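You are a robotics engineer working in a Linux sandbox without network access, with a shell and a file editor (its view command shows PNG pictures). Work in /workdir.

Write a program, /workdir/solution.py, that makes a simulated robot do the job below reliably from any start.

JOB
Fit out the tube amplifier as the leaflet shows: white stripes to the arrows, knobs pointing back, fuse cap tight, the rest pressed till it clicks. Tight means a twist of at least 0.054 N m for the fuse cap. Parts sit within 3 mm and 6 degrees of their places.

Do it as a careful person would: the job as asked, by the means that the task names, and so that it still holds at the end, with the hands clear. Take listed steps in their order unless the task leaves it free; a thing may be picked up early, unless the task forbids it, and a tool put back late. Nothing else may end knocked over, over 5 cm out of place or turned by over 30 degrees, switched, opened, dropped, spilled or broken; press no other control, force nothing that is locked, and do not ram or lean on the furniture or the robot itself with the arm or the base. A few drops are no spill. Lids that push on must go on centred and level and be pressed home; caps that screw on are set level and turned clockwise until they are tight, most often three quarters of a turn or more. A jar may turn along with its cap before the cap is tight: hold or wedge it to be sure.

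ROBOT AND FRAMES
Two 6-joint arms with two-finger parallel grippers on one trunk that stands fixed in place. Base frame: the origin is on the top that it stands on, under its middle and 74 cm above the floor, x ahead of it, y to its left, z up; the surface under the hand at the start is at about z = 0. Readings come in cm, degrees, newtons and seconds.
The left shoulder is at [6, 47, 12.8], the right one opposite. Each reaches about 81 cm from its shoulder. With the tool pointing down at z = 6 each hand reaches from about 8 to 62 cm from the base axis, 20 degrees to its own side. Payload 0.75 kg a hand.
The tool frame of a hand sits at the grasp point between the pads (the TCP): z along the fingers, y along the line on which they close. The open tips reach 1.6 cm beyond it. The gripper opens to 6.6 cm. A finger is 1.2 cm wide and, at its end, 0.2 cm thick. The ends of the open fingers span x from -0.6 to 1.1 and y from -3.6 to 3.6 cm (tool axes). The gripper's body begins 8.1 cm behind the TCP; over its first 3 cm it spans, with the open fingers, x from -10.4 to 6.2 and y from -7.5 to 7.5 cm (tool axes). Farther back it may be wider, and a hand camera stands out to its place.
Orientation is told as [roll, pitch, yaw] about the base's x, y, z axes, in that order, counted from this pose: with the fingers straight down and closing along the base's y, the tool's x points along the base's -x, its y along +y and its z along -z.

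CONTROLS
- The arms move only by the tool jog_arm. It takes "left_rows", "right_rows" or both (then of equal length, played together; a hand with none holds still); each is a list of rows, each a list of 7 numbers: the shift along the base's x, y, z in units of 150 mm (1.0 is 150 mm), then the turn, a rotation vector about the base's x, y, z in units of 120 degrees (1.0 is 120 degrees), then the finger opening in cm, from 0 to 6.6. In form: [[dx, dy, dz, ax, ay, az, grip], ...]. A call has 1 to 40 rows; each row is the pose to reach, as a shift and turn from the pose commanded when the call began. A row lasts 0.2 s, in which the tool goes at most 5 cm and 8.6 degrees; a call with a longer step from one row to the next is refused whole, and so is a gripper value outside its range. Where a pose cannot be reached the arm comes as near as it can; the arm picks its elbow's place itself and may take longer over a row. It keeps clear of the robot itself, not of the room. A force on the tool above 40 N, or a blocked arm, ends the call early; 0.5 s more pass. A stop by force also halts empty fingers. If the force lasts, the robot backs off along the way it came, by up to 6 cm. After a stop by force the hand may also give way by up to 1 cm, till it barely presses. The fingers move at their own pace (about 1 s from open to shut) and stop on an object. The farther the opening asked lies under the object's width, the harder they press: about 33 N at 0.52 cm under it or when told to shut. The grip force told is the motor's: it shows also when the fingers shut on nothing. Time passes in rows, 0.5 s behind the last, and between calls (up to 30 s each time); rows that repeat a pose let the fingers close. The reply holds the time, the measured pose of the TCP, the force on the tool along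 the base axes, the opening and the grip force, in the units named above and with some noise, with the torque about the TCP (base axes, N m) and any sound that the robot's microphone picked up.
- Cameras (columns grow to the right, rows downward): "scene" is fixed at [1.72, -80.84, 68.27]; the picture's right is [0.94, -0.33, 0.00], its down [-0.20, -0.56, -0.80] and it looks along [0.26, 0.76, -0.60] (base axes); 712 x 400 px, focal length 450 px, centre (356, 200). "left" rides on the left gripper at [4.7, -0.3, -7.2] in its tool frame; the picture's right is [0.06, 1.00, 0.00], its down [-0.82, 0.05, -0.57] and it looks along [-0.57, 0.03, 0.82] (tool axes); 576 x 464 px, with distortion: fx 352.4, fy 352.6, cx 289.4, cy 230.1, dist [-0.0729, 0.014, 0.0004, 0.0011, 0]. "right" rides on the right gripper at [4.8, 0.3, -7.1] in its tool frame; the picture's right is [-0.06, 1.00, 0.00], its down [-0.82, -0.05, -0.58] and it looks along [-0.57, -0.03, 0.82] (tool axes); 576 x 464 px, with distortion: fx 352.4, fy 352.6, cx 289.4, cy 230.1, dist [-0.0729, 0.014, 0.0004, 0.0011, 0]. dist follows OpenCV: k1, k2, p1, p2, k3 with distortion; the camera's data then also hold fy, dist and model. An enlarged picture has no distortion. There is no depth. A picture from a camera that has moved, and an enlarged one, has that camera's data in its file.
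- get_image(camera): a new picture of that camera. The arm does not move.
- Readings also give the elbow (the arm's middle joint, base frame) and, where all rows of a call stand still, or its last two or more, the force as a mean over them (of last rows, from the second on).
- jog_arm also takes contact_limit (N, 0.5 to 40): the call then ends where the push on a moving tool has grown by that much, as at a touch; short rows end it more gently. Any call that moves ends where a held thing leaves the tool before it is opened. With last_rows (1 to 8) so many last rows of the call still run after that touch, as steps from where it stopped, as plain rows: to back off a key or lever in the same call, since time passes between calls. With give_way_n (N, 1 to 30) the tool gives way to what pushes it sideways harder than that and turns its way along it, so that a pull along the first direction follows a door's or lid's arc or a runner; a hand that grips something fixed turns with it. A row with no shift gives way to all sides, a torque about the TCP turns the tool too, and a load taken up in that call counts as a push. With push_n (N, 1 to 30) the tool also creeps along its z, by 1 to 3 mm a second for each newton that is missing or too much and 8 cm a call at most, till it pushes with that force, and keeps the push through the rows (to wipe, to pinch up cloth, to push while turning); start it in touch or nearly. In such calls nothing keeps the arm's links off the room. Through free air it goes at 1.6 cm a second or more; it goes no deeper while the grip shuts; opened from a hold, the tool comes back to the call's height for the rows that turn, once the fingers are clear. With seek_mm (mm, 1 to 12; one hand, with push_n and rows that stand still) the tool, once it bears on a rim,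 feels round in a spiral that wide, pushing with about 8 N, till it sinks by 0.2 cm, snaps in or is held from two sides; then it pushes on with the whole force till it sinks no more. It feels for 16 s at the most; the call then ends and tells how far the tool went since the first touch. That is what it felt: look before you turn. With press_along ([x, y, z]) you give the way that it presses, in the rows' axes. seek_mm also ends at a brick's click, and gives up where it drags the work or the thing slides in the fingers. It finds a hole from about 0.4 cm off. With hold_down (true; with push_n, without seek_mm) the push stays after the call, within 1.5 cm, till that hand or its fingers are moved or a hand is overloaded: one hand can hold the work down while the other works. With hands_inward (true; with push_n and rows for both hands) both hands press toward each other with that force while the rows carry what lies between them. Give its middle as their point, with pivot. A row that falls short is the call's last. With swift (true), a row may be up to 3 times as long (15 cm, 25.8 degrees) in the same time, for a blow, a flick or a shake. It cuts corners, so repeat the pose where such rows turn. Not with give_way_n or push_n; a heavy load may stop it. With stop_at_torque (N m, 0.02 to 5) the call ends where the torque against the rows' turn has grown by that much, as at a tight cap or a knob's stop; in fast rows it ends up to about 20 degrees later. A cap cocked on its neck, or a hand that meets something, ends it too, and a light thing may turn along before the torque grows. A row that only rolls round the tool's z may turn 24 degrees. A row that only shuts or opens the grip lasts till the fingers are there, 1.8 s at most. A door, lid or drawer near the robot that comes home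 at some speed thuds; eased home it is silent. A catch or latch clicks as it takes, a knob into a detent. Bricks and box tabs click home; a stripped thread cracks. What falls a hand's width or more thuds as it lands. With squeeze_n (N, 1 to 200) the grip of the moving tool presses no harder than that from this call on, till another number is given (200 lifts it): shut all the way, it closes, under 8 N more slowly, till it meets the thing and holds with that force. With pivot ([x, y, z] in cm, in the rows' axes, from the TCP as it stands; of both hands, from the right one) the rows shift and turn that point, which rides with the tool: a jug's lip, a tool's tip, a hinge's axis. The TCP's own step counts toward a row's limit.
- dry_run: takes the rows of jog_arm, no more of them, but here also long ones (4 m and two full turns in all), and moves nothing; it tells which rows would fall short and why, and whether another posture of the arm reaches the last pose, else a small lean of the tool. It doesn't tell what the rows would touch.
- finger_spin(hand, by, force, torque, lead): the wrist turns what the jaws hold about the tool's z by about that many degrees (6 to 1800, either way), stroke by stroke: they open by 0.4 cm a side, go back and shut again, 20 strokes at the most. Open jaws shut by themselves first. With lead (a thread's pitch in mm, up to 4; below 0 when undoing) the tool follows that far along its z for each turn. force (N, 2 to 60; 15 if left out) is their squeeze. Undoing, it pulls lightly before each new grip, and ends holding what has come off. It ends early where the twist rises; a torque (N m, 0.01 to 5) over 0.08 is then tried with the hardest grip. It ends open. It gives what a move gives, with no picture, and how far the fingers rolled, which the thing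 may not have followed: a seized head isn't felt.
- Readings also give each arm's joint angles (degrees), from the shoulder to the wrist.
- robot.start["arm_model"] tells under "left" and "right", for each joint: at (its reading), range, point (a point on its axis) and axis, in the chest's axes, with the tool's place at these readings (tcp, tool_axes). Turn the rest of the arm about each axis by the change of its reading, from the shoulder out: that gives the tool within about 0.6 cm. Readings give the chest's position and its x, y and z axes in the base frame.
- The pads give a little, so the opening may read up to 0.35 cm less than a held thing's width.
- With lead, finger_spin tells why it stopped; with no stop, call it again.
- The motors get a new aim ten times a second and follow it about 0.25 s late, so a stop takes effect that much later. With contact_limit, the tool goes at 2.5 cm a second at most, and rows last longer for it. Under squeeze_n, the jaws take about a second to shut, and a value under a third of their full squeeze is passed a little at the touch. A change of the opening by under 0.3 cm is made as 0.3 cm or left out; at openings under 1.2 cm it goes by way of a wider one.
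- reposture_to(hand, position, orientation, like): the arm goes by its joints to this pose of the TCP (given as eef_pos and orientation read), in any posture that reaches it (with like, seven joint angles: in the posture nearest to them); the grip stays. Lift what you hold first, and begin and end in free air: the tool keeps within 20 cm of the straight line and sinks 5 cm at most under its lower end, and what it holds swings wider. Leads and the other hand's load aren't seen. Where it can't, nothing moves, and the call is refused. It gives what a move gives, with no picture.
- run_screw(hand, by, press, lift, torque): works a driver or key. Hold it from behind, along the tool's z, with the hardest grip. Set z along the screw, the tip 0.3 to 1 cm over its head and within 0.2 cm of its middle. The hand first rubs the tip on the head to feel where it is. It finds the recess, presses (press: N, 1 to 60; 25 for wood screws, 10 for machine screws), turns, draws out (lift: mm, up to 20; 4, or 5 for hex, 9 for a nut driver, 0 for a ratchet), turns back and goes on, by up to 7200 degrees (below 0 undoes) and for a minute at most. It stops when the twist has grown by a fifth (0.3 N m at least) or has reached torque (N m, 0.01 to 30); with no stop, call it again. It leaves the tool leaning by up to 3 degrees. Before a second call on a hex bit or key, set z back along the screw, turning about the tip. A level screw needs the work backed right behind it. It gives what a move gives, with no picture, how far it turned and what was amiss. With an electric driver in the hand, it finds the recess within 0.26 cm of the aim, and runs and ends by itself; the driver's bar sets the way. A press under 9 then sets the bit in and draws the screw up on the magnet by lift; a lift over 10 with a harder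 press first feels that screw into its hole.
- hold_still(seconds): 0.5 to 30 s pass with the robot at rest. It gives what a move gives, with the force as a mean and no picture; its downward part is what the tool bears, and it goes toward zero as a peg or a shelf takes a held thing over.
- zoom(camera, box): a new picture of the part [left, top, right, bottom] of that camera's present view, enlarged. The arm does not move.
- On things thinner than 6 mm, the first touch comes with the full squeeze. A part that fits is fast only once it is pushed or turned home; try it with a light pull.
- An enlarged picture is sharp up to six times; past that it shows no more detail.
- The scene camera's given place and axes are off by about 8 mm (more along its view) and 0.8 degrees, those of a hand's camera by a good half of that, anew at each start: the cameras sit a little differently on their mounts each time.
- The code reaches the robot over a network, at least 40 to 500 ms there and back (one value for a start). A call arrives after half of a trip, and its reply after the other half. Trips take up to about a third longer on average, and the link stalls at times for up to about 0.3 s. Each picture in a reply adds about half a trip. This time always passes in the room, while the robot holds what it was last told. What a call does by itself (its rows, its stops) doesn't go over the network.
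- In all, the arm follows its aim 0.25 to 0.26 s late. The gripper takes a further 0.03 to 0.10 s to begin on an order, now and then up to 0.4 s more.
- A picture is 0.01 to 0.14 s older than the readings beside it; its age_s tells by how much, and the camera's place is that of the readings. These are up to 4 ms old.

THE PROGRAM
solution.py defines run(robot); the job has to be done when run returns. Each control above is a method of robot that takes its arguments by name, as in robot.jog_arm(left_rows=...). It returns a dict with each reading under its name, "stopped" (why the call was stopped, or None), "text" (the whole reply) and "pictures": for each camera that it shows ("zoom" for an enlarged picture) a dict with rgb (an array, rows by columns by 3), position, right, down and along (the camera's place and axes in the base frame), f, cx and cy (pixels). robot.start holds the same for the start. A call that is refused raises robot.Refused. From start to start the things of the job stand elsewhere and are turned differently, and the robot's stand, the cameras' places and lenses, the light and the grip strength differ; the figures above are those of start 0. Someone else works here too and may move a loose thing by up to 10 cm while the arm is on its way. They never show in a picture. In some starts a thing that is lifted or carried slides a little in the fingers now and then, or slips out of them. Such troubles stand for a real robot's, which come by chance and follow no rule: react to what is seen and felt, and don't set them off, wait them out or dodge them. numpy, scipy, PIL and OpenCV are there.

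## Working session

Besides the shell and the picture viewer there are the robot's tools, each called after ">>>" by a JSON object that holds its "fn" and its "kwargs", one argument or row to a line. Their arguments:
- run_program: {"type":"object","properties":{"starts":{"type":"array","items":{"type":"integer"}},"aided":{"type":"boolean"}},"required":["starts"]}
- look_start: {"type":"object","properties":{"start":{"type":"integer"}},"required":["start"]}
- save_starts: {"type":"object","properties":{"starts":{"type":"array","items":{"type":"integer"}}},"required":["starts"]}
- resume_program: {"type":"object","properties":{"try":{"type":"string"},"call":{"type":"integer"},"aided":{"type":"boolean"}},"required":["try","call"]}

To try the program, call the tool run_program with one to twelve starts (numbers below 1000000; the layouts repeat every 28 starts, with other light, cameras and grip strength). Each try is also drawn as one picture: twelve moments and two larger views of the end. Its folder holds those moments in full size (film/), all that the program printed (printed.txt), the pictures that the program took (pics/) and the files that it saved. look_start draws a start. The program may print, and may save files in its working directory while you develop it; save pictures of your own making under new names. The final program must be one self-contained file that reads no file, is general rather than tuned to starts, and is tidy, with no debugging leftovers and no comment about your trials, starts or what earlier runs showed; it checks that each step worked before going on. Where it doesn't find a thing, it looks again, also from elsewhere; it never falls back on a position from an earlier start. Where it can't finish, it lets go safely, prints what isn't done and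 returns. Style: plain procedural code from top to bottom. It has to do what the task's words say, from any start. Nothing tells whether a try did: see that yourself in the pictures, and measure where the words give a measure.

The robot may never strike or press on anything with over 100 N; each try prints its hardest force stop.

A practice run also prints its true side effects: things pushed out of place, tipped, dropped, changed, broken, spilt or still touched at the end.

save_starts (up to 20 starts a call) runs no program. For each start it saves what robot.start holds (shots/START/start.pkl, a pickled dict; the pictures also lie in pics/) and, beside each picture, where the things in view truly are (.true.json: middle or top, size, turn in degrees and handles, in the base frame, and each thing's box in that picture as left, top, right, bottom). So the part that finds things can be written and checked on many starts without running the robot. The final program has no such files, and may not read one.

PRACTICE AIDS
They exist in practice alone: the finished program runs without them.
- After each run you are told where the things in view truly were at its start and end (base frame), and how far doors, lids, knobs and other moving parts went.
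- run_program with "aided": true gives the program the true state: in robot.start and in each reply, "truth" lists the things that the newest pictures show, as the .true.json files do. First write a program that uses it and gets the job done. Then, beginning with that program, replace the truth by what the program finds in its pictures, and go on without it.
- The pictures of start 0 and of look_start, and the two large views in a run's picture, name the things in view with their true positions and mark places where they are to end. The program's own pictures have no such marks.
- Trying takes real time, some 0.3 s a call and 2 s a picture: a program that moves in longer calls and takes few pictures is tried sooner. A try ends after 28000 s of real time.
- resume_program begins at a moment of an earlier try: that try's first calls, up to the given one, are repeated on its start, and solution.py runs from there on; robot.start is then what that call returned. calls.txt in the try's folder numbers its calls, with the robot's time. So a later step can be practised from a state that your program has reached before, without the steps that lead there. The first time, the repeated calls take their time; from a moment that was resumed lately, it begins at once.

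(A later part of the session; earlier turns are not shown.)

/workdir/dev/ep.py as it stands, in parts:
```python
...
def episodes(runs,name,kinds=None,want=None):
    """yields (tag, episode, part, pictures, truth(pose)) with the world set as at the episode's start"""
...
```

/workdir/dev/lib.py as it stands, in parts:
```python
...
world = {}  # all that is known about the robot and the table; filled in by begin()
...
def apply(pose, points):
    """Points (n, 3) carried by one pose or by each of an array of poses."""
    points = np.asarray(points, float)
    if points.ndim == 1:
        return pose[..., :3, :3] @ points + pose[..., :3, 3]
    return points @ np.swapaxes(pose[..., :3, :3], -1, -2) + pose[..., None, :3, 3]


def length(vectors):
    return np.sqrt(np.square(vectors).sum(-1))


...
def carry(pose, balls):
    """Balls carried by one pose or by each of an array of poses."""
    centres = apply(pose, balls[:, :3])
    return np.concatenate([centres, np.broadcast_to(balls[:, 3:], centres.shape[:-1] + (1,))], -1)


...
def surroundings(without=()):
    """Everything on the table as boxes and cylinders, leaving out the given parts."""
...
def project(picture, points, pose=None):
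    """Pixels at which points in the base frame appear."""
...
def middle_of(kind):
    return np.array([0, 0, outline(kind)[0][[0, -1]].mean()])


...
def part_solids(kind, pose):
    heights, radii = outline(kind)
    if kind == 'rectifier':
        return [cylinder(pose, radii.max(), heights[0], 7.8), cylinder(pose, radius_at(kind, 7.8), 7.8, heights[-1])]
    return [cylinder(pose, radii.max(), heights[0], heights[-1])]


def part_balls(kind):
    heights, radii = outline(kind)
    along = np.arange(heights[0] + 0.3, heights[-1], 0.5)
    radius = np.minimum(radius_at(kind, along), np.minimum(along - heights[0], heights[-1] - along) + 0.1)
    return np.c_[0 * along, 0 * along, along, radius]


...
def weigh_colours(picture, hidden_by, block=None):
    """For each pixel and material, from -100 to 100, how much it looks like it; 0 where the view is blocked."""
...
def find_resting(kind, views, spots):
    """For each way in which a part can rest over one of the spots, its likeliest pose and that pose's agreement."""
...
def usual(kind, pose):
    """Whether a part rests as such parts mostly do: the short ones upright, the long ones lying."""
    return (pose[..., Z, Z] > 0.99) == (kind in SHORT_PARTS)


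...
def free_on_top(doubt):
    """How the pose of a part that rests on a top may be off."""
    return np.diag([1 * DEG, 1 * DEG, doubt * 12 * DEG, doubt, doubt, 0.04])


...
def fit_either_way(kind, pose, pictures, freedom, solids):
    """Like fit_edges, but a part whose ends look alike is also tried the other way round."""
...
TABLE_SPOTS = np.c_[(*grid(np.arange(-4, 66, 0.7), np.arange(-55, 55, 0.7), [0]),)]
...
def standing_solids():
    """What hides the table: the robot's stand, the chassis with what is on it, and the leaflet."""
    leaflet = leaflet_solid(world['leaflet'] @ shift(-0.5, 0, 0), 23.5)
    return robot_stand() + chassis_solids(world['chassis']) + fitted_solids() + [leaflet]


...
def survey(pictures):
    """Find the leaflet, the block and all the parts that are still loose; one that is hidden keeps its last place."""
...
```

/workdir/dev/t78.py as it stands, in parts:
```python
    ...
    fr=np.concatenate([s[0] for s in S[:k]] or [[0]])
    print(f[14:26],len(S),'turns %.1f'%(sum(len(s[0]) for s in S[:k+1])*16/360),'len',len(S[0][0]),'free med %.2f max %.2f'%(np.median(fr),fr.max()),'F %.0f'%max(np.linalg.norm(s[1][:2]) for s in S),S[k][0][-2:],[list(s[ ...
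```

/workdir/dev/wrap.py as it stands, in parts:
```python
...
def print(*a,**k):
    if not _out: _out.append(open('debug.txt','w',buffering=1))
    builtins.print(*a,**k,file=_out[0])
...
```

```bash
cd /workdir; cut -c1-160 runs/045_start146/debug.txt | sed -n 4,45p; echo; grep -v "^checkpoint\|^left \[\|^right \[\|dab\|^   [0-9]\|twist\|snap" runs/045_start151/debug.txt | cut -c1-130 | awk '/== capacitor 0/,/== capacitor 1/; /== preamp 0/,/== shield 0/; /== cap 0/,/== jewel/' | head -90
```

```text
calibrated on 25 pictures to 0.24 px
checkpoint job0 call 78
== capacitor 0
capacitor: the capacitor is no longer where it was seen
== capacitor 1
  chassis [14, 19, 20, 18] [ 0.    0.   -0.01  0.   -0.01  0.  ]
  rest fit 0.85 [0.08 0.08 0.09] t0 y-90
  pick left h5.6/t30/a270 1.2 0.8
  relook 0.88 [ 0.01  0.02 -0.03]
  [150 jog_arm] stopped in row 6 (left hand): the held thing left the tool; the commanded pose is now the measured one 
capacitor: the capacitor slipped out of the fingers
== capacitor 2
  chassis [10, 20, 16] [ 0.    0.   -0.   -0.01  0.    0.  ]
capacitor: the capacitor is no longer where it was seen
== capacitor 3
  chassis [14, 19, 20, 18] [ 0.    0.    0.    0.   -0.01  0.  ]
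capacitor: the capacitor is no longer where it was seen
== capacitor 4
  chassis [14, 19, 20, 16] [ 0.    0.    0.01  0.01 -0.    0.  ]
capacitor: the capacitor is no longer where it was seen
== capacitor 5
  chassis [14, 20, 20, 18] [ 0.    0.   -0.01 -0.02  0.01  0.  ]
capacitor: the capacitor is no longer where it was seen
== letting go 0
Not done: capacitor, rectifier, power, power, preamp, preamp, shield, shield, fuse, cap, jewel, knob, knob
calls 369 cpu 155

== capacitor 0
capacitor: the capacitor is no longer where it was seen
== capacitor 1
== preamp 0
  rest fit 0.8 [-0.01 -0.24 -0.06] t90 y27
  pick left h0.8/t90/a180 1.2 4.3
  relook 0.77 [-0.   -0.05  0.05]
  held 0.72 None [ 1.19 -0.65  0.38  0.01 -0.03  0.  ] [-0.09 -0.18  0.02] t38 y91
  pass right h3.4/t0/a270 3.3 [37. -2. 18.]
  relook 0.79 [ 0.02 -0.07  0.02]
  hover right 0.1 [  60.    0.  110.   -2.   70. -120.]
  held 0.76 None [-0.01 -0.12  0.06  0.04  0.   -0.13] [-0.18 -0.14  0.03] t1 y92
== preamp 0
preamp: the preamp is no longer where it was seen
== preamp 1
  chassis [14, 12, 13, 16] [0.   0.   0.04 0.01 0.01 0.  ]
preamp: the preamp is no longer where it was seen
== preamp 2
  chassis [14, 10, 15, 14] [ 0.    0.   -0.01  0.01  0.01  0.  ]
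  rest fit 0.8 [-0.03 -0.08  0.04] t0 y-90
  pick left h3.4/t15/a180 1.2 1.8
  relook 0.82 [-0.07  0.07 -0.01]
  hover left 1.6 [ -69.   49.   34.  -12.   85. -145.]
  held 0.76 None [ 0.07 -0.09  0.32 -0.   -0.13  0.05] [-0.03 -0.08  0.01] t1 y172
== shield 0
== cap 0
  rest fit 0.83 [-0.24 -0.11  0.07] t0 y145
  pick right h2.0/t0/a330 1.2 6.3
  relook 0.85 [ 0.03  0.02 -0.01]
  set down [45.  -8.8  0. ] 1.0
  held 0.77 None [-0.67 -0.62  0.34  0.01 -0.04 -0.  ] [-0.07 -0.14 -0.07] t0 y111
  rest fit 0.76 [-0.17 -0.23  0.05] t0 y112
  pick right h2.0/t0/a195 1.2 6.3
  relook 0.84 [-0.15 -0.05 -0.01]
  set down [ 40.8 -10.9   0. ] 1.0
  held 0.71 None [ 1.02 -2.93  0.47 -0.03  0.01  0.18] [-0.09 -0.14 -0.09] t0 y-62
  rest fit 0.78 [-0.18 -0.2   0.04] t0 y-63
  pick right h2.0/t0/a75 1.2 6.3
  relook 0.83 [-0.06  0.05 -0.04]
  set down [  6.5 -17.2   0. ] 1.0
  held 0.77 None [ 0.09  4.    0.32 -0.01 -0.    0.22] [-0.11 -0.09 -0.05] t1 y29
  rest fit 0.83 [-0.14 -0.11  0.11] t0 y30
  pick right h2.0/t0/a210 1.2 6.3
  relook 0.85 [-0.02 -0.09  0.  ]
  set down [ 39.4 -18.6   0. ] 1.0
  held 0.8 None [-1.65  0.07  0.31 -0.03 -0.01  0.03] [-0.08 -0.07 -0.04] t0 y72
  rest fit 0.81 [-0.09 -0.21  0.03] t0 y75
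  pick right h2.0/t0/a270 1.2 6.3
  relook 0.84 [ 0.01 -0.11 -0.  ]
  set down [42.9 -6.   0. ] 1.0
  held 0.79 None [-1.26 -0.24 -0.24  0.01 -0.    0.06] [-0.13 -0.09 -0.02] t1 y105
  rest fit 0.75 [-0.1  -0.16  0.01] t0 y105
  pick right h2.0/t0/a345 1.2 6.3
  relook 0.81 [ 0.06 -0.03 -0.03]
  set down [ 35.9 -23.5   0. ] 1.0
  held 0.83 None [ 0.29  1.06  0.08  0.06 -0.02  0.15] [-0.18 -0.17 -0.13] t1 y-76
  rest fit 0.77 [-0.15 -0.07 -0.  ] t0 y-76
  pick right h2.0/t0/a135 1.2 6.3
  relook 0.82 [-0.03  0.06 -0.02]
  set down [ 42.2 -17.9   0. ] 1.0
  held 0.73 None [ 0.01 -1.66  0.03  0.03  0.02  0.03] [-0.1  -0.14 -0.06] t0 y169
  rest fit 0.77 [-0.16 -0.12  0.02] t0 y168
  pick right h2.0/t0/a345 1.2 6.3
  relook 0.78 [ 0.02  0.01 -0.02]
  set down [7.9 8.  0. ] 1.0
  held 0.75 None [ 0.33 -0.57 -0.01  0.02  0.01  0.05] [-0.06 -0.08  0.01] t0 y-161
cap: no grasp of the cap that would fit it has come about
== cap 1
  chassis [14, 10, 12, 6] [ 0.    0.   -0.01 -0.01  0.01  0.  ]
  rest fit 0.76 [-0.05 -0.04  0.09] t0 y-161
  pick left h2.0/t0/a30 1.2 0.9
  relook 0.81 [ 0.02  0.02 -0.01]
  hover left 0.5 [-58.  23.  77.  -3.  81. 107.]
  held 0.83 None [-0.41  1.33 -0.54  0.01 -0.01  0.12] [ 0.03 -0.09 -0.09] t0 y5
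  chassis [6, 8, 15, 14] [ 0.    0.    0.    0.01 -0.01  0.  ]
  stands 0.8 [-0.2   0.6  -0.   -0.   -0.01 -0.05] [-0.01 -0.11  0.  ] t0 y-9
== jewel 0
== capacitor 0
  stands 0.82 [ 0.09 -0.06  0.    0.    0.08 -0.  ] [-0.02 -0.16  0.  ] t0 y92
== rectifier 0
  stands 0.76 [-0.26 -0.25  0.    0.04  0.01  0.04] [ 0.   -0.14 -0.04] t0 y90
== power 0
  stands 0.75 [ 0.54 -0.2   0.94  0.03  0.06 -0.02] [-0.13 -0.13 -0.03] t0 y91
== power 0
  stands 0.74 [-0.29 -0.02  2.98  0.03  0.04 -0.  ] [-0.12 -0.16 -0.05] t0 y93
== letting go 0
All parts are fitted.
calls 1692 cpu 205
```

```bash
cd /workdir; cat src/07_finding.py; cat dev/ep.py dev/t58.py; sed -n 60,117p src/06_parts.py
```

```text
# ---------------------------------------------------------------- finding things by their colours
# A colour is told as log(red / green), log(green / blue) and log(brightness), each less that of the wood.

MATERIALS = {
    'ground': ((0, -0.015, -0.1), (0.045, 0.045, 0.3)),
    'block': ((0, -0.135, -0.45), (0.05, 0.055, 0.25)),
    'paper': ((-0.18, -0.22, -0.1), (0.07, 0.08, 0.5)),
    'blue': ((-0.42, -0.62, -0.28), (0.1, 0.12, 0.3)),
    'black': ((-0.12, -0.2, -0.7), (0.065, 0.075, 0.2)),
    'brown': ((0.19, -0.1, -0.32), (0.07, 0.07, 0.25)),
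    'glass': ((-0.16, -0.22, -0.2), (0.055, 0.065, 0.2)),
    'silver': ((-0.2, -0.31, 0.28), (0.08, 0.11, 0.25)),
    'maroon': ((0.04, -0.2, -0.58), (0.06, 0.06, 0.25)),
    'red': ((0.75, -0.2, -0.45), (0.2, 0.1, 0.3)),
}
LAYER = {material: layer for layer, material in enumerate(MATERIALS)}


def colours(picture, blur=0.8):
    red, green, blue = cv2.split(np.log(cv2.GaussianBlur(picture['rgb'].astype(np.float32), (0, 0), blur) + 4))
    brightness = (red + green + blue) / 3
    return cv2.merge([red - green, green - blue - 0.13 * brightness, brightness])


def learn_wood(hand, pictures):
    """Note the table's colour as this hand's camera shows it."""
    spots = np.c_[(*grid(np.arange(12, 45, 1.5), np.arange(-45, 45, 1.5), [0]),)]
    seen = []
    for picture in pictures:
        if picture['hand'] == hand:
            pixels = project(picture, spots)
            seen.append(sample(colours(picture), pixels[inside(picture, pixels)]))
    seen = np.vstack(seen)
    world[hand]['wood'] = np.median(seen[seen[:, 1] > np.percentile(seen[:, 1], 75)], 0)


def against_wood(picture):
    """The picture's colours less that of the wood in it."""
    image, wood = colours(picture), world[picture['hand']]['wood']
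    some = image[::4, ::4].reshape(-1, 3)
    for reach in (0.15, 0.08):
        alike = length(some[:, :2] - wood[:2]) < reach
        wood = np.median(some[alike], 0) if alike.mean() > 0.02 else np.r_[wood[:2], np.median(some[:, 2])]
    return image - wood.astype(np.float32)


def solid_mask(picture, solid, grow=0.2):
    """Pixels covered by a box or a cylinder."""
    if solid['round']:
        angle, z = grid(np.arange(0, 360, 30) * DEG, np.linspace(-1, 1, 5))
        corners = np.c_[np.cos(angle), np.sin(angle), z]
    else:
        corners = np.c_[(*grid(*[np.linspace(-1, 1, 5)] * 3),)]
    return outline_mask(picture, np.c_[apply(solid['pose'], corners * solid['half']), np.full(len(corners), grow)])


def weigh_colours(picture, hidden_by, block=None):
    """For each pixel and material, from -100 to 100, how much it looks like it; 0 where the view is blocked."""
    image = against_wood(picture)
    likeness = [np.exp(-0.5 * np.square((image - np.float32(mean)) / np.float32(spread)).sum(-1))
                for mean, spread in MATERIALS.values()]
    if block is not None:
        on_block = solid_mask(picture, block_solid(block))
        likeness[0] = np.where(on_block, np.maximum(likeness[0], likeness[LAYER['block']]), likeness[0])
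    rivals = [0.01] + [2 * likeness[0] + 0.02] * (len(likeness) - 1)
    evidence = np.stack([200 * own / (own + rival) - 100 for own, rival in zip(likeness, rivals)], -1).astype(np.int8)
    hidden = robot_mask(picture).copy()
    for solid in hidden_by:
        hidden |= solid_mask(picture, solid)
    hidden[[0, -1]] = hidden[:, [0, -1]] = True
    evidence[hidden] = 0
    return dict(picture, evidence=evidence, open=~hidden, solids=list(hidden_by))


def pattern(patches, halo):
    """Patches as arrays, with a halo of bare ground at the given distance round the outline."""
    places, normals, areas, materials = (np.array(column) for column in zip(*patches))
    known = np.array([material is not None for material in materials])
    around = np.arange(len(places) if halo else 0)
    layers = np.array([LAYER[material] for material in materials[known]] + [LAYER['ground']] * len(around))
    return {'places': np.float32(np.vstack([places[known], (places + halo * normals)[around]])),
            'normals': np.float32(np.vstack([normals[known], normals[around]])),
            'areas': np.float32(np.r_[areas[known], areas[around]]),
            'layers': layers, 'halo': np.arange(len(layers)) >= known.sum()}


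def agreement(model, poses, views):
    """For each pose, from -1 to 1, how well the views bear out a pattern; it tends to 0 where little is seen."""
    total, seen, best_seen = np.zeros((3, len(poses), 2))
    sides = np.float32(np.c_[model['layers'] > 0, model['layers'] == 0])
    for view in views:
        near = np.flatnonzero(inside(view, project(view, poses[:, :3, 3]), -model.get('reach', 30)))
        for some in np.array_split(near, len(near) // 1000 + 1):
            local = np.float32(inverse(view['pose']) @ poses[some])
            places = apply(local, model['places']).astype(np.float32)
            facing = -(unit(places) * (model['normals'] @ np.swapaxes(local[:, :3, :3], 1, 2))).sum(-1)
            weight = model['areas'] * np.where(model['halo'], np.maximum(1 - 3 * np.abs(facing), 0), np.maximum(facing, 0))
            whole = weight @ sides + 1e-9
            pixels = np.clip(project(view, places, np.eye(4, dtype=np.float32)) + 0.5, 0, np.array(view['open'].shape[::-1]) - 1)
            columns, rows = np.moveaxis(pixels.astype(int), -1, 0)
            total[some] += (weight * view['evidence'][rows, columns, model['layers']]) @ sides / whole / 100
            share = (weight * view['open'][rows, columns]) @ sides / whole
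            seen[some] += share
            best_seen[some] = np.maximum(best_seen[some], share)
    return np.sort(total / (seen + 0.15) * np.minimum(best_seen / model.get('least_seen', (0.9, 0.6)), 1), 1) @ [0.7, 0.3]


def best_pose(model, poses, views, middle=(0, 0, 0), step=0.5):
    """The best of the poses after sliding and turning it on its top for a better fit, and its agreement."""
    if len(poses) == 0:
        return None, -1
    poses = poses[np.argsort(-agreement(model, poses, views))[:6]]
    for spread in step * 0.65 ** np.arange(6):
        poses = poses[np.arange(120) % len(poses)]
        x, y, spin = RANDOM.normal(0, spread, (3, len(poses))) * (np.arange(len(poses)) >= 6)
        centre = apply(poses, middle).T
        poses = shift(centre[X] + x, centre[Y] + y, 0) @ turn(Z, spin * 0.2 / step * 0.5) @ shift(-centre[X], -centre[Y], 0) @ poses
        scores = agreement(model, poses, views)
        poses = poses[np.argsort(-scores)[:6]]
    return poses[0], scores.max()


def placed(spots, headings):
    """Poses at each of the spots, turned to each of the headings."""
    return (shift(*spots.T)[:, None] @ turn(Z, headings)).reshape(-1, 4, 4)


def block_solid(pose):
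    return box(pose @ shift(0, 0, BLOCK_TOP / 2), (*BLOCK_HALF, BLOCK_TOP / 2))


def find_block(views):
    """The pose of the drilled block, and from -1 to 1 how much of its top shows its colour."""
    xs, ys, near = np.arange(-5, world['back'], 0.2), np.arange(-55, 60, 0.2), np.arange(-12, 12.1, 0.2)
    evidence = standing_out(np.c_[(*grid(xs, ys, [BLOCK_TOP]),)], views, ['block']).reshape(len(xs), -1)
    found = []
    for angle in np.arange(0, 180) * DEG:
        top = distance_to(block_solid(turn(Z, angle)), np.c_[(*grid(near, near, [1]),)]).reshape(len(near), -1)
        top = np.clip(0.5 - top / 0.4, 0, 1)
        scores = cv2.filter2D(evidence, -1, top / top.sum(), borderType=cv2.BORDER_CONSTANT)
        row, column = np.unravel_index(scores.argmax(), scores.shape)
        found.append((shift(xs[row], ys[column], 0) @ turn(Z, angle), scores.max()))
    return max(found, key=lambda one: one[1])


def find_leaflet(views):
    """The pose of the leaflet's lower edge, and its agreement."""
    up, sheet = (0, 0, 1), turn(Y, LEAFLET_LEAN)
    patches = [(apply(sheet, (0, y, z)), -sheet[:3, X], 1, 'paper') for y, z in zip(*grid(np.linspace(-20, 20, 15), (0.6, 2, 5)))]
    patches += [((x, y, 0), up, 1, 'ground') for x, y in zip(*grid((-0.7, -2), np.linspace(-20, 20, 15)))]
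    patches += [((x, y, 0), up, 1, 'ground') for x, y in zip(*grid((0, 0.5), (-26, -24, -22, 22, 24, 26)))]
    spots = np.c_[(*grid(np.arange(34, 68), np.arange(-27, 28, 3), [0]),)]
    return best_pose(dict(pattern(patches, 0), reach=200, least_seen=0.3), placed(spots, np.arange(-15, 16, 3) * DEG), views, step=1.0)


def standing_out(spots, views, materials):
    """For each spot, from -1 to 1, how much the views show one of the materials there."""
    total, seen = np.zeros(len(spots)), np.zeros(len(spots))
    for view in views:
        columns, rows = np.clip(project(view, spots) + 0.5, 0, np.array(view['open'].shape[::-1]) - 1).astype(int).T
        total += view['evidence'][rows, columns][:, [LAYER[material] for material in materials]].max(1) / 100
        seen += view['open'][rows, columns]
    return total / (seen + 0.25)


def find_resting(kind, views, spots):
    """For each way in which a part can rest over one of the spots, its likeliest pose and that pose's agreement."""
    model, found = pattern(surface_of(kind), 0.55), []
    materials = {corner[2] for corner in OUTLINES[kind]} - {None}
    spots = spots[gap_at(spots + (0, 0, 0.5), views[0]['solids']) > 0.3]
    on_block = distance_to(block_solid(world['block']), spots + (0, 0, 1)) < 0
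    tops = spots + np.outer(on_block, (0, 0, BLOCK_TOP))
    ways = [(rest, tops[~on_block] if rest[Z, Z] > 0.99 else tops) for rest in rest_poses(kind)]
    for rest, tops in ways + [(np.eye(4), tops[on_block])]:  # a part that stands on the block has its pins in a hole
        tops = tops[standing_out(tops + apply(rest, middle_of(kind)), views, materials) > 0.05]
        lying = abs(rest[Z, Z]) < 0.99
        found.append(best_pose(model, placed(tops, np.arange(0, 360, 15 if lying else 360) * DEG) @ rest, views, middle_of(kind)))
    return [(pose, fit) for pose, fit in found if pose is not None]


def usual(kind, pose):
    """Whether a part rests as such parts mostly do: the short ones upright, the long ones lying."""
    return (pose[..., Z, Z] > 0.99) == (kind in SHORT_PARTS)


from data import *
import glob,copy
TRUE={'capacitor':'filter','rectifier':'brown','power':'black','preamp':'small','shield':'tube shield','cap':'fuse cap','jewel':'pilot','knob':'pointer','fuse':'glass fuse'}
def episodes(runs,name,kinds=None,want=None):
    """yields (tag, episode, part, pictures, truth(pose)) with the world set as at the episode's start"""
    for run in sorted(f for p in runs.split() for f in glob.glob('/workdir/runs/'+p)):
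        if not glob.glob(run+'/episodes.pkl'): continue
        r=Replay(run); ch=[t for e in r.LOG if isinstance(e[2],dict) for t in e[2].get('truth') or [] if 'chassis' in t['name']]
        for e in pickle.load(open(run+'/episodes.pkl','rb')):
            if e['name']!=name: continue
            W=copy.deepcopy(e['state'][0]); part=W['parts'][e['index'][0]] if e['index'] else None
            for p in W['parts']: p['job']=p['job'] and (p['job'][0],tuple(p['job'][1]),p['job'][2])
            if kinds and part['kind'] not in kinds or want and not want(e): continue
            world.clear(); world['back']=62; world.update(W); world.update(robot=r,marks=deck_marks(draw_deck()),passes={},grasps={})
            for h in HANDS: world[h]['lens']['rgb']=np.zeros((464,576,3),np.uint8)
            P=[dict(p,rgb=cv2.imread(r.F[p['call']])[:,:,::-1].copy()) for p in e['pictures']]
            def truth(kind,pose):
                if not ch: return None
                M=world['chassis']@shift(-.1,.3,0)@inverse(shift(*ch[0]['centre'][:2],0)@turn(Z,ch[0]['yaw']*DEG)); mid=apply(pose,middle_of(kind))
                c=[t for x in r.LOG[e['call']+1:e['end']+1] if isinstance(x[2],dict) for t in x[2].get('truth') or [] if t['name'].startswith(TRUE[kind])]
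                if not c: return None
                t=min(c,key=lambda t:length(apply(M,t['centre'])-mid)); ax=(M@turn(Z,t['yaw']*DEG)@turn(Y,t['tilt']*DEG))[:3,2]
                return (apply(M,t['centre'])-mid).round(2),t['tilt'],round(angle_between(ax,pose[:3,2])/DEG)
            yield run.split('/')[-1].replace('_start','/')+':'+str(e['call']),e,part,P,truth
from ep import *
import lib
for tag,e,part,P,truth in episodes(sys.argv[1],'measure_resting',sys.argv[2].split() or None):
    Q=list(P)
    def vp(*a,**k):
        if not Q: raise Setback('more pictures wanted')
        return Q.pop(0)
    lib.view_part=vp; lib.nearest_hand=lambda p:'left'; lib.print=lambda *a:out.append(a[1]); out=[]
    try: measure_resting(part); print(tag,part['kind'],out,truth(part['kind'],part['pose']))
    except Setback as x: print(tag,x)


def part_solids(kind, pose):
    heights, radii = outline(kind)
    if kind == 'rectifier':
        return [cylinder(pose, radii.max(), heights[0], 7.8), cylinder(pose, radius_at(kind, 7.8), 7.8, heights[-1])]
    return [cylinder(pose, radii.max(), heights[0], heights[-1])]


def part_balls(kind):
    heights, radii = outline(kind)
    along = np.arange(heights[0] + 0.3, heights[-1], 0.5)
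    radius = np.minimum(radius_at(kind, along), np.minimum(along - heights[0], heights[-1] - along) + 0.1)
    return np.c_[0 * along, 0 * along, along, radius]


def rest_poses(kind):
    """The ways in which a part can rest on a level top, its middle over the origin; a long one not on its head."""
    heights, radii = outline(kind)
    corners = np.c_[np.r_[radii, -radii], np.r_[heights, heights] - middle_of(kind)[Z]]
    tilts = np.arange(0, 181) * DEG
    rise = (corners @ [np.sin(tilts), -np.cos(tilts)]).max(0)
    padded = np.r_[rise[1], rise, rise[-2]]
    stable = (rise <= padded[:-2]) & (rise <= padded[2:]) & ((kind in SHORT_PARTS) | (tilts < 150 * DEG))
    return shift(0, 0, rise[stable]) @ turn(Y, tilts[stable]) @ shift(*-middle_of(kind))


def surface_of(kind):
    """Patches of a part's surface: their places, normals, areas and materials."""
    step = 0.2 + 0.1 * size_of(kind)
    patches = []
    for (low, inner, material), (high, outer, _) in zip(OUTLINES[kind], OUTLINES[kind][1:]):
        span = np.hypot(high - low, outer - inner)
        rings = int(round(span / step)) or int(span > 0.3)
        for share in (np.arange(rings) + 0.5) / max(rings, 1):
            height, radius = low + share * (high - low), inner + share * (outer - inner)
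            count = int(2 * np.pi * radius / step) + 3
            for angle in (np.arange(count) + len(patches) % 3 / 3) * 2 * np.pi / count:
                out = np.array([np.cos(angle), np.sin(angle)])
                patches.append((np.r_[radius * out, height], np.r_[(high - low) * out, inner - outer] / span,
                                2 * np.pi * radius * span / rings / count, material))
    return patches


def pose_of(part):
    return part['pose'] if part['holder'] is None else tool_pose(part['holder']) @ part['in_tool']


def seat_of(job):
    """Where a part is to end: stripes to the front, pointers to the back."""
    kind, (x, y), height = job
    return world['chassis'] @ shift(x, y, height) @ turn(Z, (90 if kind == 'knob' else -90) * DEG)


def turned_over(kind, pose):
    return pose @ shift(*middle_of(kind)) @ turn(X, np.pi) @ shift(*-middle_of(kind))
```

```bash
cd /workdir/dev; cat t61.py; cat > t82.py <<'E'
from ep import *
tiles=[]
for run,kind in (('045_start146','capacitor'),('045_start151','preamp')):
  for tag,e,part,P,truth in episodes(run,'measure_resting',[kind]):
    print(tag,apply(part['pose'],middle_of(kind)).round(1),part['pose'][2,2].round(2),e['error'],truth(kind,part['pose']))
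    if e['error'] and len(tiles)<10:
        for p in P[:2]:
            im=p['rgb'][:,:,::-1].copy()
            for u,v in project(p,carry(part['pose'],part_balls(kind))[:,:3]): cv2.circle(im,(int(u),int(v)),2,(0,255,0),-1)
            tiles.append(cv2.resize(im,(380,306)))
while len(tiles)%5: tiles.append(0*tiles[0])
cv2.imwrite('/workdir/view/a.png',np.vstack([np.hstack(tiles[i:i+5]) for i in range(0,len(tiles),5)]))
E
rm -f ../view/a.png; OMP_NUM_THREADS=1 python3 t82.py
```

```text
from ep import *
import lib
KIND={'fil':'capacitor','bro':'rectifier','bla':'power','sma':'preamp','tub':'shield','fus':'cap','pil':'jewel','poi':'knob','gla':'fuse'}
def judge(e,tag):
    r=world['robot']; ch=[t for x in r.LOG if isinstance(x[2],dict) for t in x[2].get('truth') or [] if 'chassis' in t['name']][0]
    M=world['chassis']@shift(-.1,.3,0)@inverse(shift(*ch['centre'][:2],0)@turn(Z,ch['yaw']*DEG)); T={}
    for p in e['pictures']:
        for t in r.LOG[p['call']][2].get('truth') or []:
            if t['name'][:3] in KIND: T[t['name'],tuple(np.round(t['centre']))]=t
    out=[]; fitted=[p for p in world['parts'] if p['job']]; used=set()
    for t in T.values():
        k=KIND[t['name'][:3]]; at=apply(M,t['centre']); c=[p for p in world['parts'] if p['kind']==k]
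        d=[length(apply(p['pose'],middle_of(k))-at) for p in c]
        if not c or min(d)>2.5: out.append(f'MISS {k}{at.round()} t{t["tilt"]}'); continue
        p=c[np.argmin(d)]; used.add(id(p)); ax=(M@turn(Z,t['yaw']*DEG)@turn(Y,t['tilt']*DEG))[:3,2]; a=abs(np.arccos(np.clip(p['pose'][2,2],-1,1))/DEG-t['tilt'])
        if k in('shield','fuse'): a=min(a,180-a)
        if min(d)>1 or a>25: out.append(f'{k} off {min(d):.1f}/{a:.0f}')
    out+=[f'FALSE {p["kind"]}{p["pose"][:3,3].round()}' for p in world['parts'] if id(p) not in used and not p['job']]
    print(tag,len(T),'; '.join(out),flush=True)
if __name__=='__main__':
  for tag,e,part,P,truth in episodes(sys.argv[1],'survey'):
    try: survey(P); judge(e,tag)
    except Setback as x: print(tag,x)
045/146:78 [28.5 33.2  4.8] 1.0 the capacitor is no longer where it was seen (array([0.07, 0.1 , 0.05]), 0, 0)
045/146:129 [28.5 33.1  4.8] 1.0 None (array([0.05, 0.13, 0.05]), 0, 0)
045/146:200 [28.4 33.   4.8] 1.0 the capacitor is no longer where it was seen (array([0.1 , 0.09, 0.05]), 0, 0)
045/146:252 [28.4 33.   4.8] 1.0 the capacitor is no longer where it was seen (array([0.08, 0.08, 0.05]), 0, 0)
045/146:309 [28.3 33.   4.8] 1.0 the capacitor is no longer where it was seen (array([0.12, 0.04, 0.05]), 0, 0)
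045/146:361 [28.4 33.   4.8] 1.0 the capacitor is no longer where it was seen (array([0.03, 0.07, 0.05]), 0, 0)
045/151:450 [42.  15.8  1. ] 0.0 None (array([ 0.15, -0.08, -0.04]), 90, 2)
045/151:524 [ 62.8 -21.4   1. ] 0.0 the preamp is no longer where it was seen (array([-39.23,   3.7 ,   7.06]), 0, 90)
045/151:579 [ 59.2 -21.5   1. ] 0.0 the preamp is no longer where it was seen (array([-35.67,   3.82,   7.06]), 0, 90)
045/151:634 [22.3 19.5  4.1] 1.0 None (array([ 0.03, -0.02,  0.  ]), 0, 0)
```

View /workdir/view/a.png

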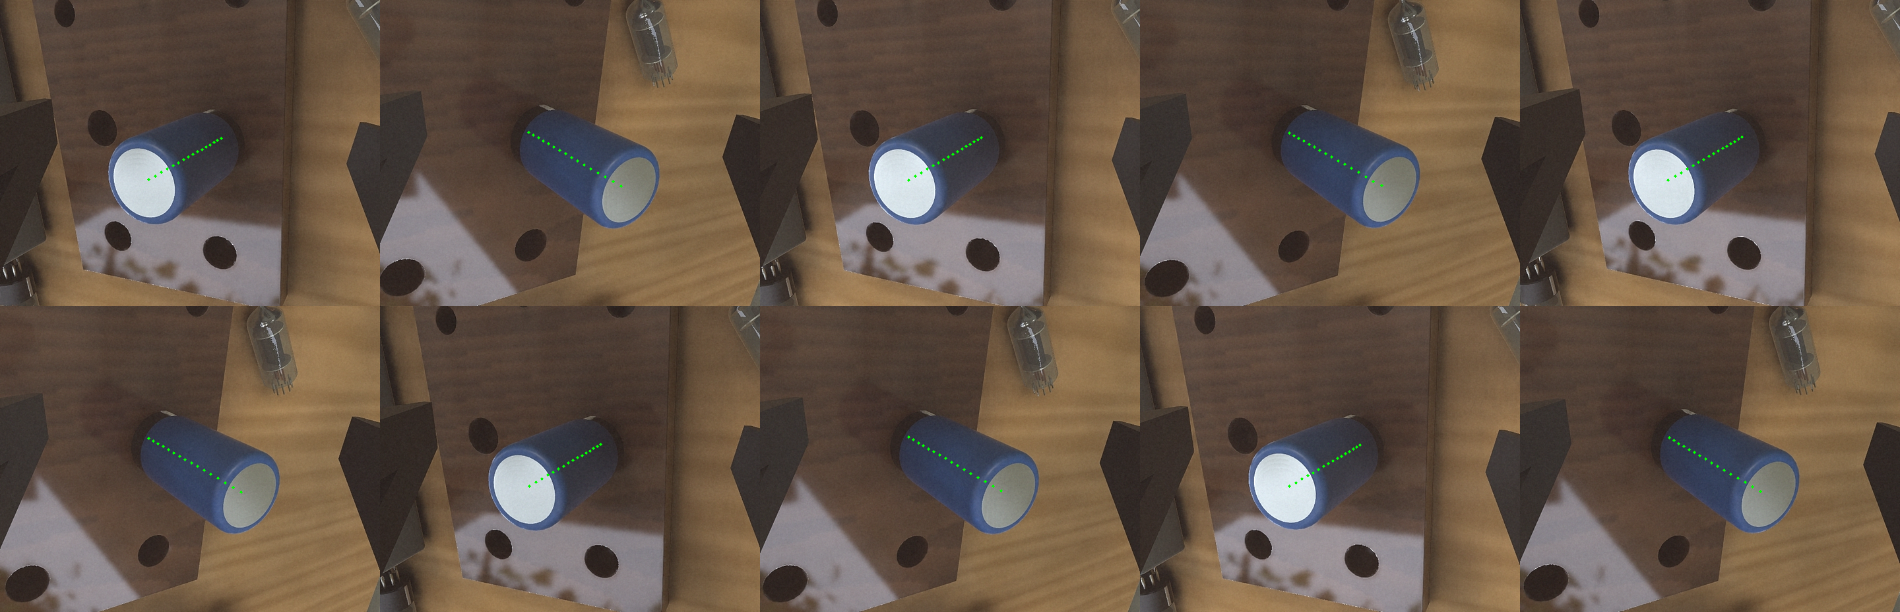

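```bash
cd /workdir/dev; cat > t83.py <<'E'
from ep import *
import lib
tiles=[]
fr=lib.find_resting
def spy(kind,views,spots):
    f=fr(kind,views,spots)
    if kind=='preamp': print('   ',[(apply(p,middle_of(kind)).round().tolist(),round(s,2)) for p,s in f])
    return f
lib.find_resting=spy
for tag,e,part,P,truth in episodes('045_start151','survey'):
    print(tag); survey(P)
    if tag.endswith(':523') or len(tiles)==0 and e['call']>500:
        for at in ((62.8,-21.4,1),(22.3,19.5,4.1)):
            c=[(length(project(p,np.array([at]))[0]-(288,200)),i) for i,p in enumerate(P)]
            for _,i in sorted(c)[:4]:
                u,v=project(P[i],np.array([at]))[0]; im=cv2.getRectSubPix(P[i]['rgb'][:,:,::-1].copy(),(130,130),(float(u),float(v))); tiles.append(cv2.resize(im,(390,390),interpolation=cv2.INTER_CUBIC))
cv2.imwrite('/workdir/view/a.png',np.vstack([np.hstack(tiles[i:i+4]) for i in range(0,len(tiles),4)]))
E
rm -f ../view/a.png; OMP_NUM_THREADS=1 python3 t83.py | sed 's/np.float64//g'; sed -n 1,179p ../src/08_fitting.py
```

```text
045/151:79
    [([62.0, -22.0, 3.0], (0.38)), ([42.0, 16.0, 1.0], (0.7)), ([22.0, 19.0, 4.0], (0.74))]
    [([62.0, -22.0, 3.0], (0.38)), ([62.0, -21.0, 1.0], (0.52)), ([22.0, 19.0, 4.0], (0.74))]
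045/151:131
    [([41.0, 15.0, 3.0], (0.36)), ([42.0, 16.0, 1.0], (0.74)), ([22.0, 20.0, 4.0], (0.57))]
    [([60.0, -22.0, 3.0], (0.34)), ([60.0, -21.0, 1.0], (0.5)), ([22.0, 20.0, 4.0], (0.57))]
045/151:579
    [([26.0, -38.0, 3.0], (0.38)), ([60.0, -21.0, 1.0], (0.62)), ([22.0, 20.0, 4.0], (0.53))]
045/151:634
    [([26.0, -38.0, 3.0], (0.42)), ([60.0, -21.0, 1.0], (0.39)), ([22.0, 20.0, 4.0], (0.75))]
045/151:1197
# ---------------------------------------------------------------- measuring parts by their edges

EDGE_STEP = 0.02  # cm between the samples across an edge


def contour(kind, eye):
    """Points on the edges that a part shows to an eye, and the edges' directions, all in the part's frame."""
    corners, points, ways = OUTLINES[kind], [], []
    heights, radii = outline(kind)
    normals = unit(np.c_[np.diff(heights), -np.diff(radii)])
    aside, bearing, step = length(eye[:2]), heading(eye), 0.07 * size_of(kind)

    def add(height, radius, angle, rise, widen, around):
        out = np.c_[np.cos(angle), np.sin(angle), 0 * angle]
        points.append(np.reshape(radius, (-1, 1)) * out + np.outer(height, (0, 0, 1)))
        ways.append(widen * out + around * np.cross((0, 0, 1), out) + (0, 0, rise))

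    limits = (normals[:, 0] * radii[:-1] + normals[:, 1] * (heights[:-1] - eye[Z])) / aside
    for i in np.flatnonzero(heights[:-1] >= 0):
        (outward, upward), span = normals[i], np.hypot(heights[i + 1] - heights[i], radii[i + 1] - radii[i])
        if abs(limits[i]) < outward and span > 0.3:
            count = int(span / step) + 1
            share, side = grid((np.arange(count) + 0.5) / count, (-1, 1))
            add(heights[i] + share * span * outward, radii[i] - share * span * upward,
                bearing + side * np.arccos(limits[i] / outward), outward, -upward, 0)
        if i > 0 and heights[i - 1] >= 0:
            angle = np.linspace(0, 2 * np.pi, int(2 * np.pi * radii[i] / step) + 1)[1:]
            before, after = (normals[i - 1:i + 1, :1] * np.cos(angle) > limits[i - 1:i + 1, None])
            sharp = normals[i - 1] @ normals[i] < 0.5 or corners[i - 1][2] != corners[i][2]
            angle = angle[(before != after) | (before & sharp)]
            add(np.full(len(angle), heights[i]), radii[i], bearing + angle, 0, 0, 1)
    points, ways = np.vstack(points), np.vstack(ways)
    rays = points[:, None] + unit(eye - points)[:, None] * np.arange(0.2, 2 * size_of(kind), 0.2)[:, None]
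    buried = (length(rays[..., :2]) < radius_at(kind, rays[..., Z]) - 0.04) & (rays[..., Z] > 0) & (rays[..., Z] < heights[-1] - 0.02)
    return points[~buried.any(1)], ways[~buried.any(1)]


def in_sight(picture, points, solids=()):
    """Which of the points the picture shows, with neither the robot's fingers nor a solid in front of them."""
    eye = picture['pose'][:3, 3]
    sight, far = unit(points - eye), length(points - eye)
    seen = inside(picture, project(picture, points), 4)
    for hand, (q, width) in picture['stance'].items():
        balls = carry(tool_pose(hand, q), finger_balls(width, dense=True)) if hand == picture['hand'] else np.vstack(
            [carry(tool_pose(hand, q), finger_balls(width, dense=True)), arm_balls(hand, q, width)])
        along = sight @ (balls[:, :3] - eye).T
        aside = np.sqrt(np.maximum(np.square(balls[:, :3] - eye).sum(1) - along ** 2, 0))
        seen &= ~((aside < balls[:, 3] + 0.12) & (along > 0) & (along < far[:, None] + 0.5 * balls[:, 3])).any(1)
    rays = points[:, None] - sight[:, None] * np.arange(0.5, 16, 0.7)[:, None]
    return seen & (gap_at(rays, solids).min(1) > 0.05)


def edge_profiles(kind, pose, picture, reach, solids):
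    """Across each edge point: how much it looks like an edge at each offset, and how offsets follow the pose."""
    points, ways = contour(kind, apply(inverse(pose), picture['pose'][:3, 3]))
    points, ways = apply(pose, points), ways @ pose[:3, :3].T
    seen = in_sight(picture, points, solids)
    points, ways = points[seen], ways[seen]
    sight = unit(points - picture['pose'][:3, 3])
    across = unit(np.cross(ways, sight))
    offsets, sideways = np.arange(-reach, reach + 1) * EDGE_STEP, np.linspace(-0.08, 0.08, 5)
    places = points[:, None, None] + offsets[:, None, None] * across[:, None, None] + sideways[:, None] * np.cross(sight, across)[:, None, None]
    profiles = sample(colours(picture) / np.float32([0.4, 0.5, 1]), project(picture, places)).mean(2)
    slope = length(np.gradient(cv2.GaussianBlur(profiles, (7, 1), 1.2), axis=1)) / EDGE_STEP if len(points) else profiles[..., 0]
    slope = np.maximum(slope - 0.3 * cv2.blur(slope, (15, 1)), 0) if len(points) else slope
    return slope / (slope + 0.6), np.c_[np.cross(points - apply(pose, middle_of(kind)), across), across] / EDGE_STEP


def fit_edges(kind, pose, pictures, freedom, solids=()):
    """The pose that lays a part's edges best on those in the pictures, and how well they lie (0 to 1).

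    Each row of `freedom` is one standard deviation of a way in which the pose may be off: a rotation
    vector about the part's middle and a shift, in base axes.
    """
    values, centre = np.zeros(len(freedom)), shift(*apply(pose, middle_of(kind)))

    def moved(values):
        return centre @ nudge(values @ freedom) @ inverse(centre) @ pose

    for spreads, reach in (((1, 0.6, 0.35, 0.2), 50), ((0.25, 0.15, 0.09, 0.05, 0.03), 20)):
        found = [edge_profiles(kind, moved(values), picture, reach, solids) for picture in pictures]
        strength, follow_pose = np.vstack([f[0] for f in found]), np.vstack([f[1] for f in found]) @ freedom.T
        if len(strength) < 12:
            return pose, 0.0
        best, lines = np.zeros((1, len(values))), np.arange(len(strength))
        for spread in spreads:
            steps = best[np.arange(1500) % len(best)] + RANDOM.normal(0, spread, (1500, len(values))) * RANDOM.uniform(0, 1, (1500, 1)) ** 0.5
            smooth = cv2.GaussianBlur(strength, (31, 1), 0.5 + 2.5 * spread)
            scores = smooth[lines, np.clip(steps @ follow_pose.T + reach + 0.5, 0, 2 * reach).astype(int)].mean(1)
            best = steps[np.argsort(0.003 * np.square(values + steps).sum(1) - scores)[:20]]
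        values = values + best[:5].mean(0)
    return moved(values), scores.max()


def free_on_top(doubt):
    """How the pose of a part that rests on a top may be off."""
    return np.diag([1 * DEG, 1 * DEG, doubt * 12 * DEG, doubt, doubt, 0.04])


def free_in_fingers(tool, doubt):
    """How the pose of a held part may be off: mostly by a slide or a swing between the pads."""
    return np.diag([1.5 * DEG, doubt * 20 * DEG, 1.5 * DEG, doubt, min(doubt, 0.12), doubt]) @ np.kron(np.eye(2), tool[:3, :3].T)


def find_mark(kind, pose, pictures, solids, most_aslant=75 * DEG):
    """The angle about the part's axis at which the pictures show its white mark, or None."""
    (low, inner), (high, outer), width = MARKS[kind]
    angles, share, across = np.arange(360) * DEG, np.linspace(0, 1, 7), np.array([-0.85, -0.3, 0, 0.3, 0.85]) * width
    line = np.stack(np.broadcast_arrays((inner + share * (outer - inner))[:, None], across, (low + share * (high - low))[:, None]), -1)
    total, weights, squarest = np.zeros((3, 360))
    for picture in pictures:
        frames = fit_edges(kind, pose, [picture], np.diag([0.5 * DEG] * 3 + [0.05] * 3), solids)[0] @ turn(Z, angles)
        points = apply(frames, line.reshape(-1, 3)).reshape(360, 7, 5, 3)
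        normals = frames[:, :3, :3] @ unit(np.array([high - low, 0, inner - outer]) * (1 if high > low else -1))
        light = sample(colours(picture)[..., 2], project(picture, points))
        contrast = np.median(light[..., 1:4].min(-1) - light[..., ::4].max(-1), 1)
        facing = (normals * unit(picture['pose'][:3, 3] - points[:, 3, 2])).sum(1)
        facing *= in_sight(picture, points[:, 3, 2], solids)
        weight = np.clip(facing - 0.25, 0, 0.4)
        total, weights, squarest = total + weight * contrast, weights + weight, np.maximum(squarest, facing)
    contrast = total / (weights + 0.05)
    if contrast.max() < 0.25 or squarest[contrast.argmax()] < np.cos(most_aslant):
        return None
    near = (contrast > 0.5 * contrast.max()) & (np.abs(wrap(angles - angles[contrast.argmax()])) < 12 * DEG)
    angle = np.angle((contrast * np.exp(1j * angles))[near].sum())
    return angle + (pointer_slant(pose @ turn(Z, angle), pictures) if kind == 'knob' else 0)


def pointer_slant(pose, pictures):
    """How much further a knob is turned than a pose has it, told by the way in which its white bar runs."""
    along, across = np.linspace(0.3, 0.95, 14), np.linspace(-0.3, 0.3, 61)
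    points = apply(pose, np.stack(np.broadcast_arrays(along[:, None], across, MARKS['knob'][0][0]), -1))
    slants, trust = [0.0], [20.0]
    for picture in pictures:
        light = sample(colours(picture)[..., 2], project(picture, points))
        dark, bright = np.percentile(light, (25, 88))
        white = np.clip(3 * (light - dark) / max(bright - dark, 0.1) - 1, 0, 1)
        middles = white @ across / (white.sum(1) + 1e-9)
        line = np.polyfit(along, middles, 1)
        if white.mean(1).min() > 0.25:
            facing = unit(picture['pose'][:3, 3] - pose[:3, 3]) @ pose[:3, Z]
            slants.append(line[0])
            trust.append(facing / (np.abs(middles - np.polyval(line, along)).max() + 0.003))
    return np.average(slants, weights=np.square(trust))


def copper_stem(pose, pictures):
    """How plainly the pictures show the copper stem in the lower third of a preamp tube."""
    plain = []
    for picture in pictures:
        across = unit(np.cross(pose[:3, Z], picture['pose'][:3, 3] - pose[:3, 3]))
        points = apply(pose, np.outer(np.linspace(0.3, 1, 8), (0, 0, 1))) + np.linspace(-0.2, 0.2, 21)[:, None, None] * across
        redness = sample(colours(picture)[..., 0], project(picture, points)).mean(1)
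        plain.append(redness.max() - np.median(redness))
    return np.mean(plain)


def small_hole(pose, pictures):
    """Above 0 where the pictures show a shield's small hole at its top, below 0 where it is at its bottom."""
    angles, vote = np.arange(0, 360, 15) * DEG, 0
    for picture, (height, way) in itertools.product(pictures, ((0, -1), (6, 1))):
        facing = way * pose[:3, Z] @ unit(picture['pose'][:3, 3] - apply(pose, (0, 0, height)))
        rings = apply(pose, [[(r * np.cos(a), r * np.sin(a), height) for a in angles] for r in (0.35, 0.75, 1.1)])
        if facing > 0.3 and in_sight(picture, rings[1], standing_solids()).mean() > 0.8:
            shades = sample(colours(picture) / np.float32([0.4, 0.5, 1]), project(picture, rings))
            at_rim, beyond = length(np.median(np.diff(shades, axis=0), 1))
            vote += way * np.clip(at_rim - beyond - 0.12, -0.12, 0.12)
    return vote


def fit_either_way(kind, pose, pictures, freedom, solids):
    """Like fit_edges, but a part whose ends look alike is also tried the other way round."""
    if kind not in ('preamp', 'shield'):
        return fit_edges(kind, pose, pictures, freedom, solids)
    end_sign = copper_stem if kind == 'preamp' else small_hole
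    fits = [fit_edges(kind, guess, pictures, freedom, solids) for guess in (pose, turned_over(kind, pose))]
    return fits[np.argmax([0.5 * fit + end_sign(pose, pictures) for pose, fit in fits] + np.array([0.02, 0]))]
```

View /workdir/view/a.png

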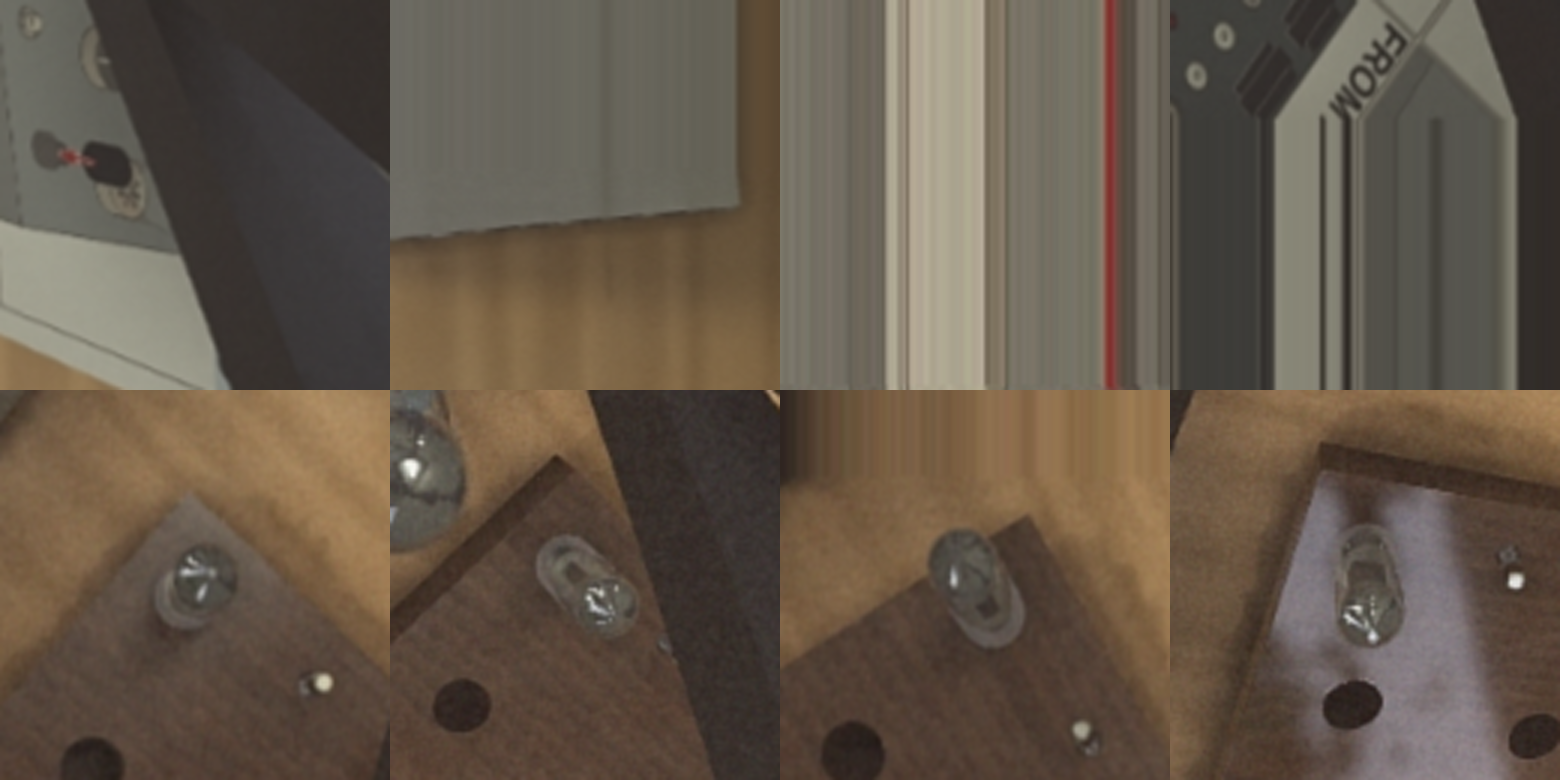

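```bash
cd /workdir/dev; cat > t84.py <<'E'
from ep import *
import lib,collections
S=collections.defaultdict(list)
for tag,e,part,P,truth in episodes(sys.argv[1],'measure_resting'):
    kind=part['kind']
    if kind=='fuse' or len(P)<2: continue
    pictures=P[:2]; solids=surroundings(without=[part])
    neighbours = [s for other in world['parts'] if other is not part for s in part_solids(other['kind'], other['pose'])]
    views = [weigh_colours(picture, standing_solids() + neighbours, world['block']) for picture in pictures]
    near = length(TABLE_SPOTS[:, :2] - apply(part['pose'], middle_of(kind))[:2]) < 2.2
    G=find_resting(kind, views, TABLE_SPOTS[near])+[(part['pose'],-9)]; out=[]
    for g,c in G:
        pose,fit=fit_either_way(kind,g,pictures,free_on_top(0.25),solids); t=truth(kind,pose)
        ok=t is not None and length(t[0])<0.5 and (t[2]<12 or kind=='shield' and t[2]>168)
        out.append((round(float(fit),2),round(float(c),2),bool(ok),bool(usual(kind,pose))))
    print(repr((tag,kind,out)),flush=True)
E
(OMP_NUM_THREADS=1 timeout 570 python3 t84.py "045_start1[45][0-6]" > /tmp/a84.txt 2>&1 &); OMP_NUM_THREADS=1 timeout 570 python3 t84.py "042_* 041_start109 041_start91 040_start72" > /tmp/b84.txt 2>&1; sleep 5; wc -l /tmp/?84.txt; tail -2 /tmp/a84.txt
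```

```text
  107 /tmp/a84.txt
  153 /tmp/b84.txt
  260 total
('045/156:1118', 'knob', [(0.86, 0.64, True, True), (0.52, 0.6, False, False), (0.43, 0.56, False, False), (0.44, 0.43, False, False), (0.86, -9.0, True, True)])
('045/156:1174', 'knob', [(0.85, 0.59, True, True), (0.56, 0.56, False, False), (0.48, 0.56, False, False), (0.45, 0.4, False, False), (0.85, -9.0, True, True)])
```

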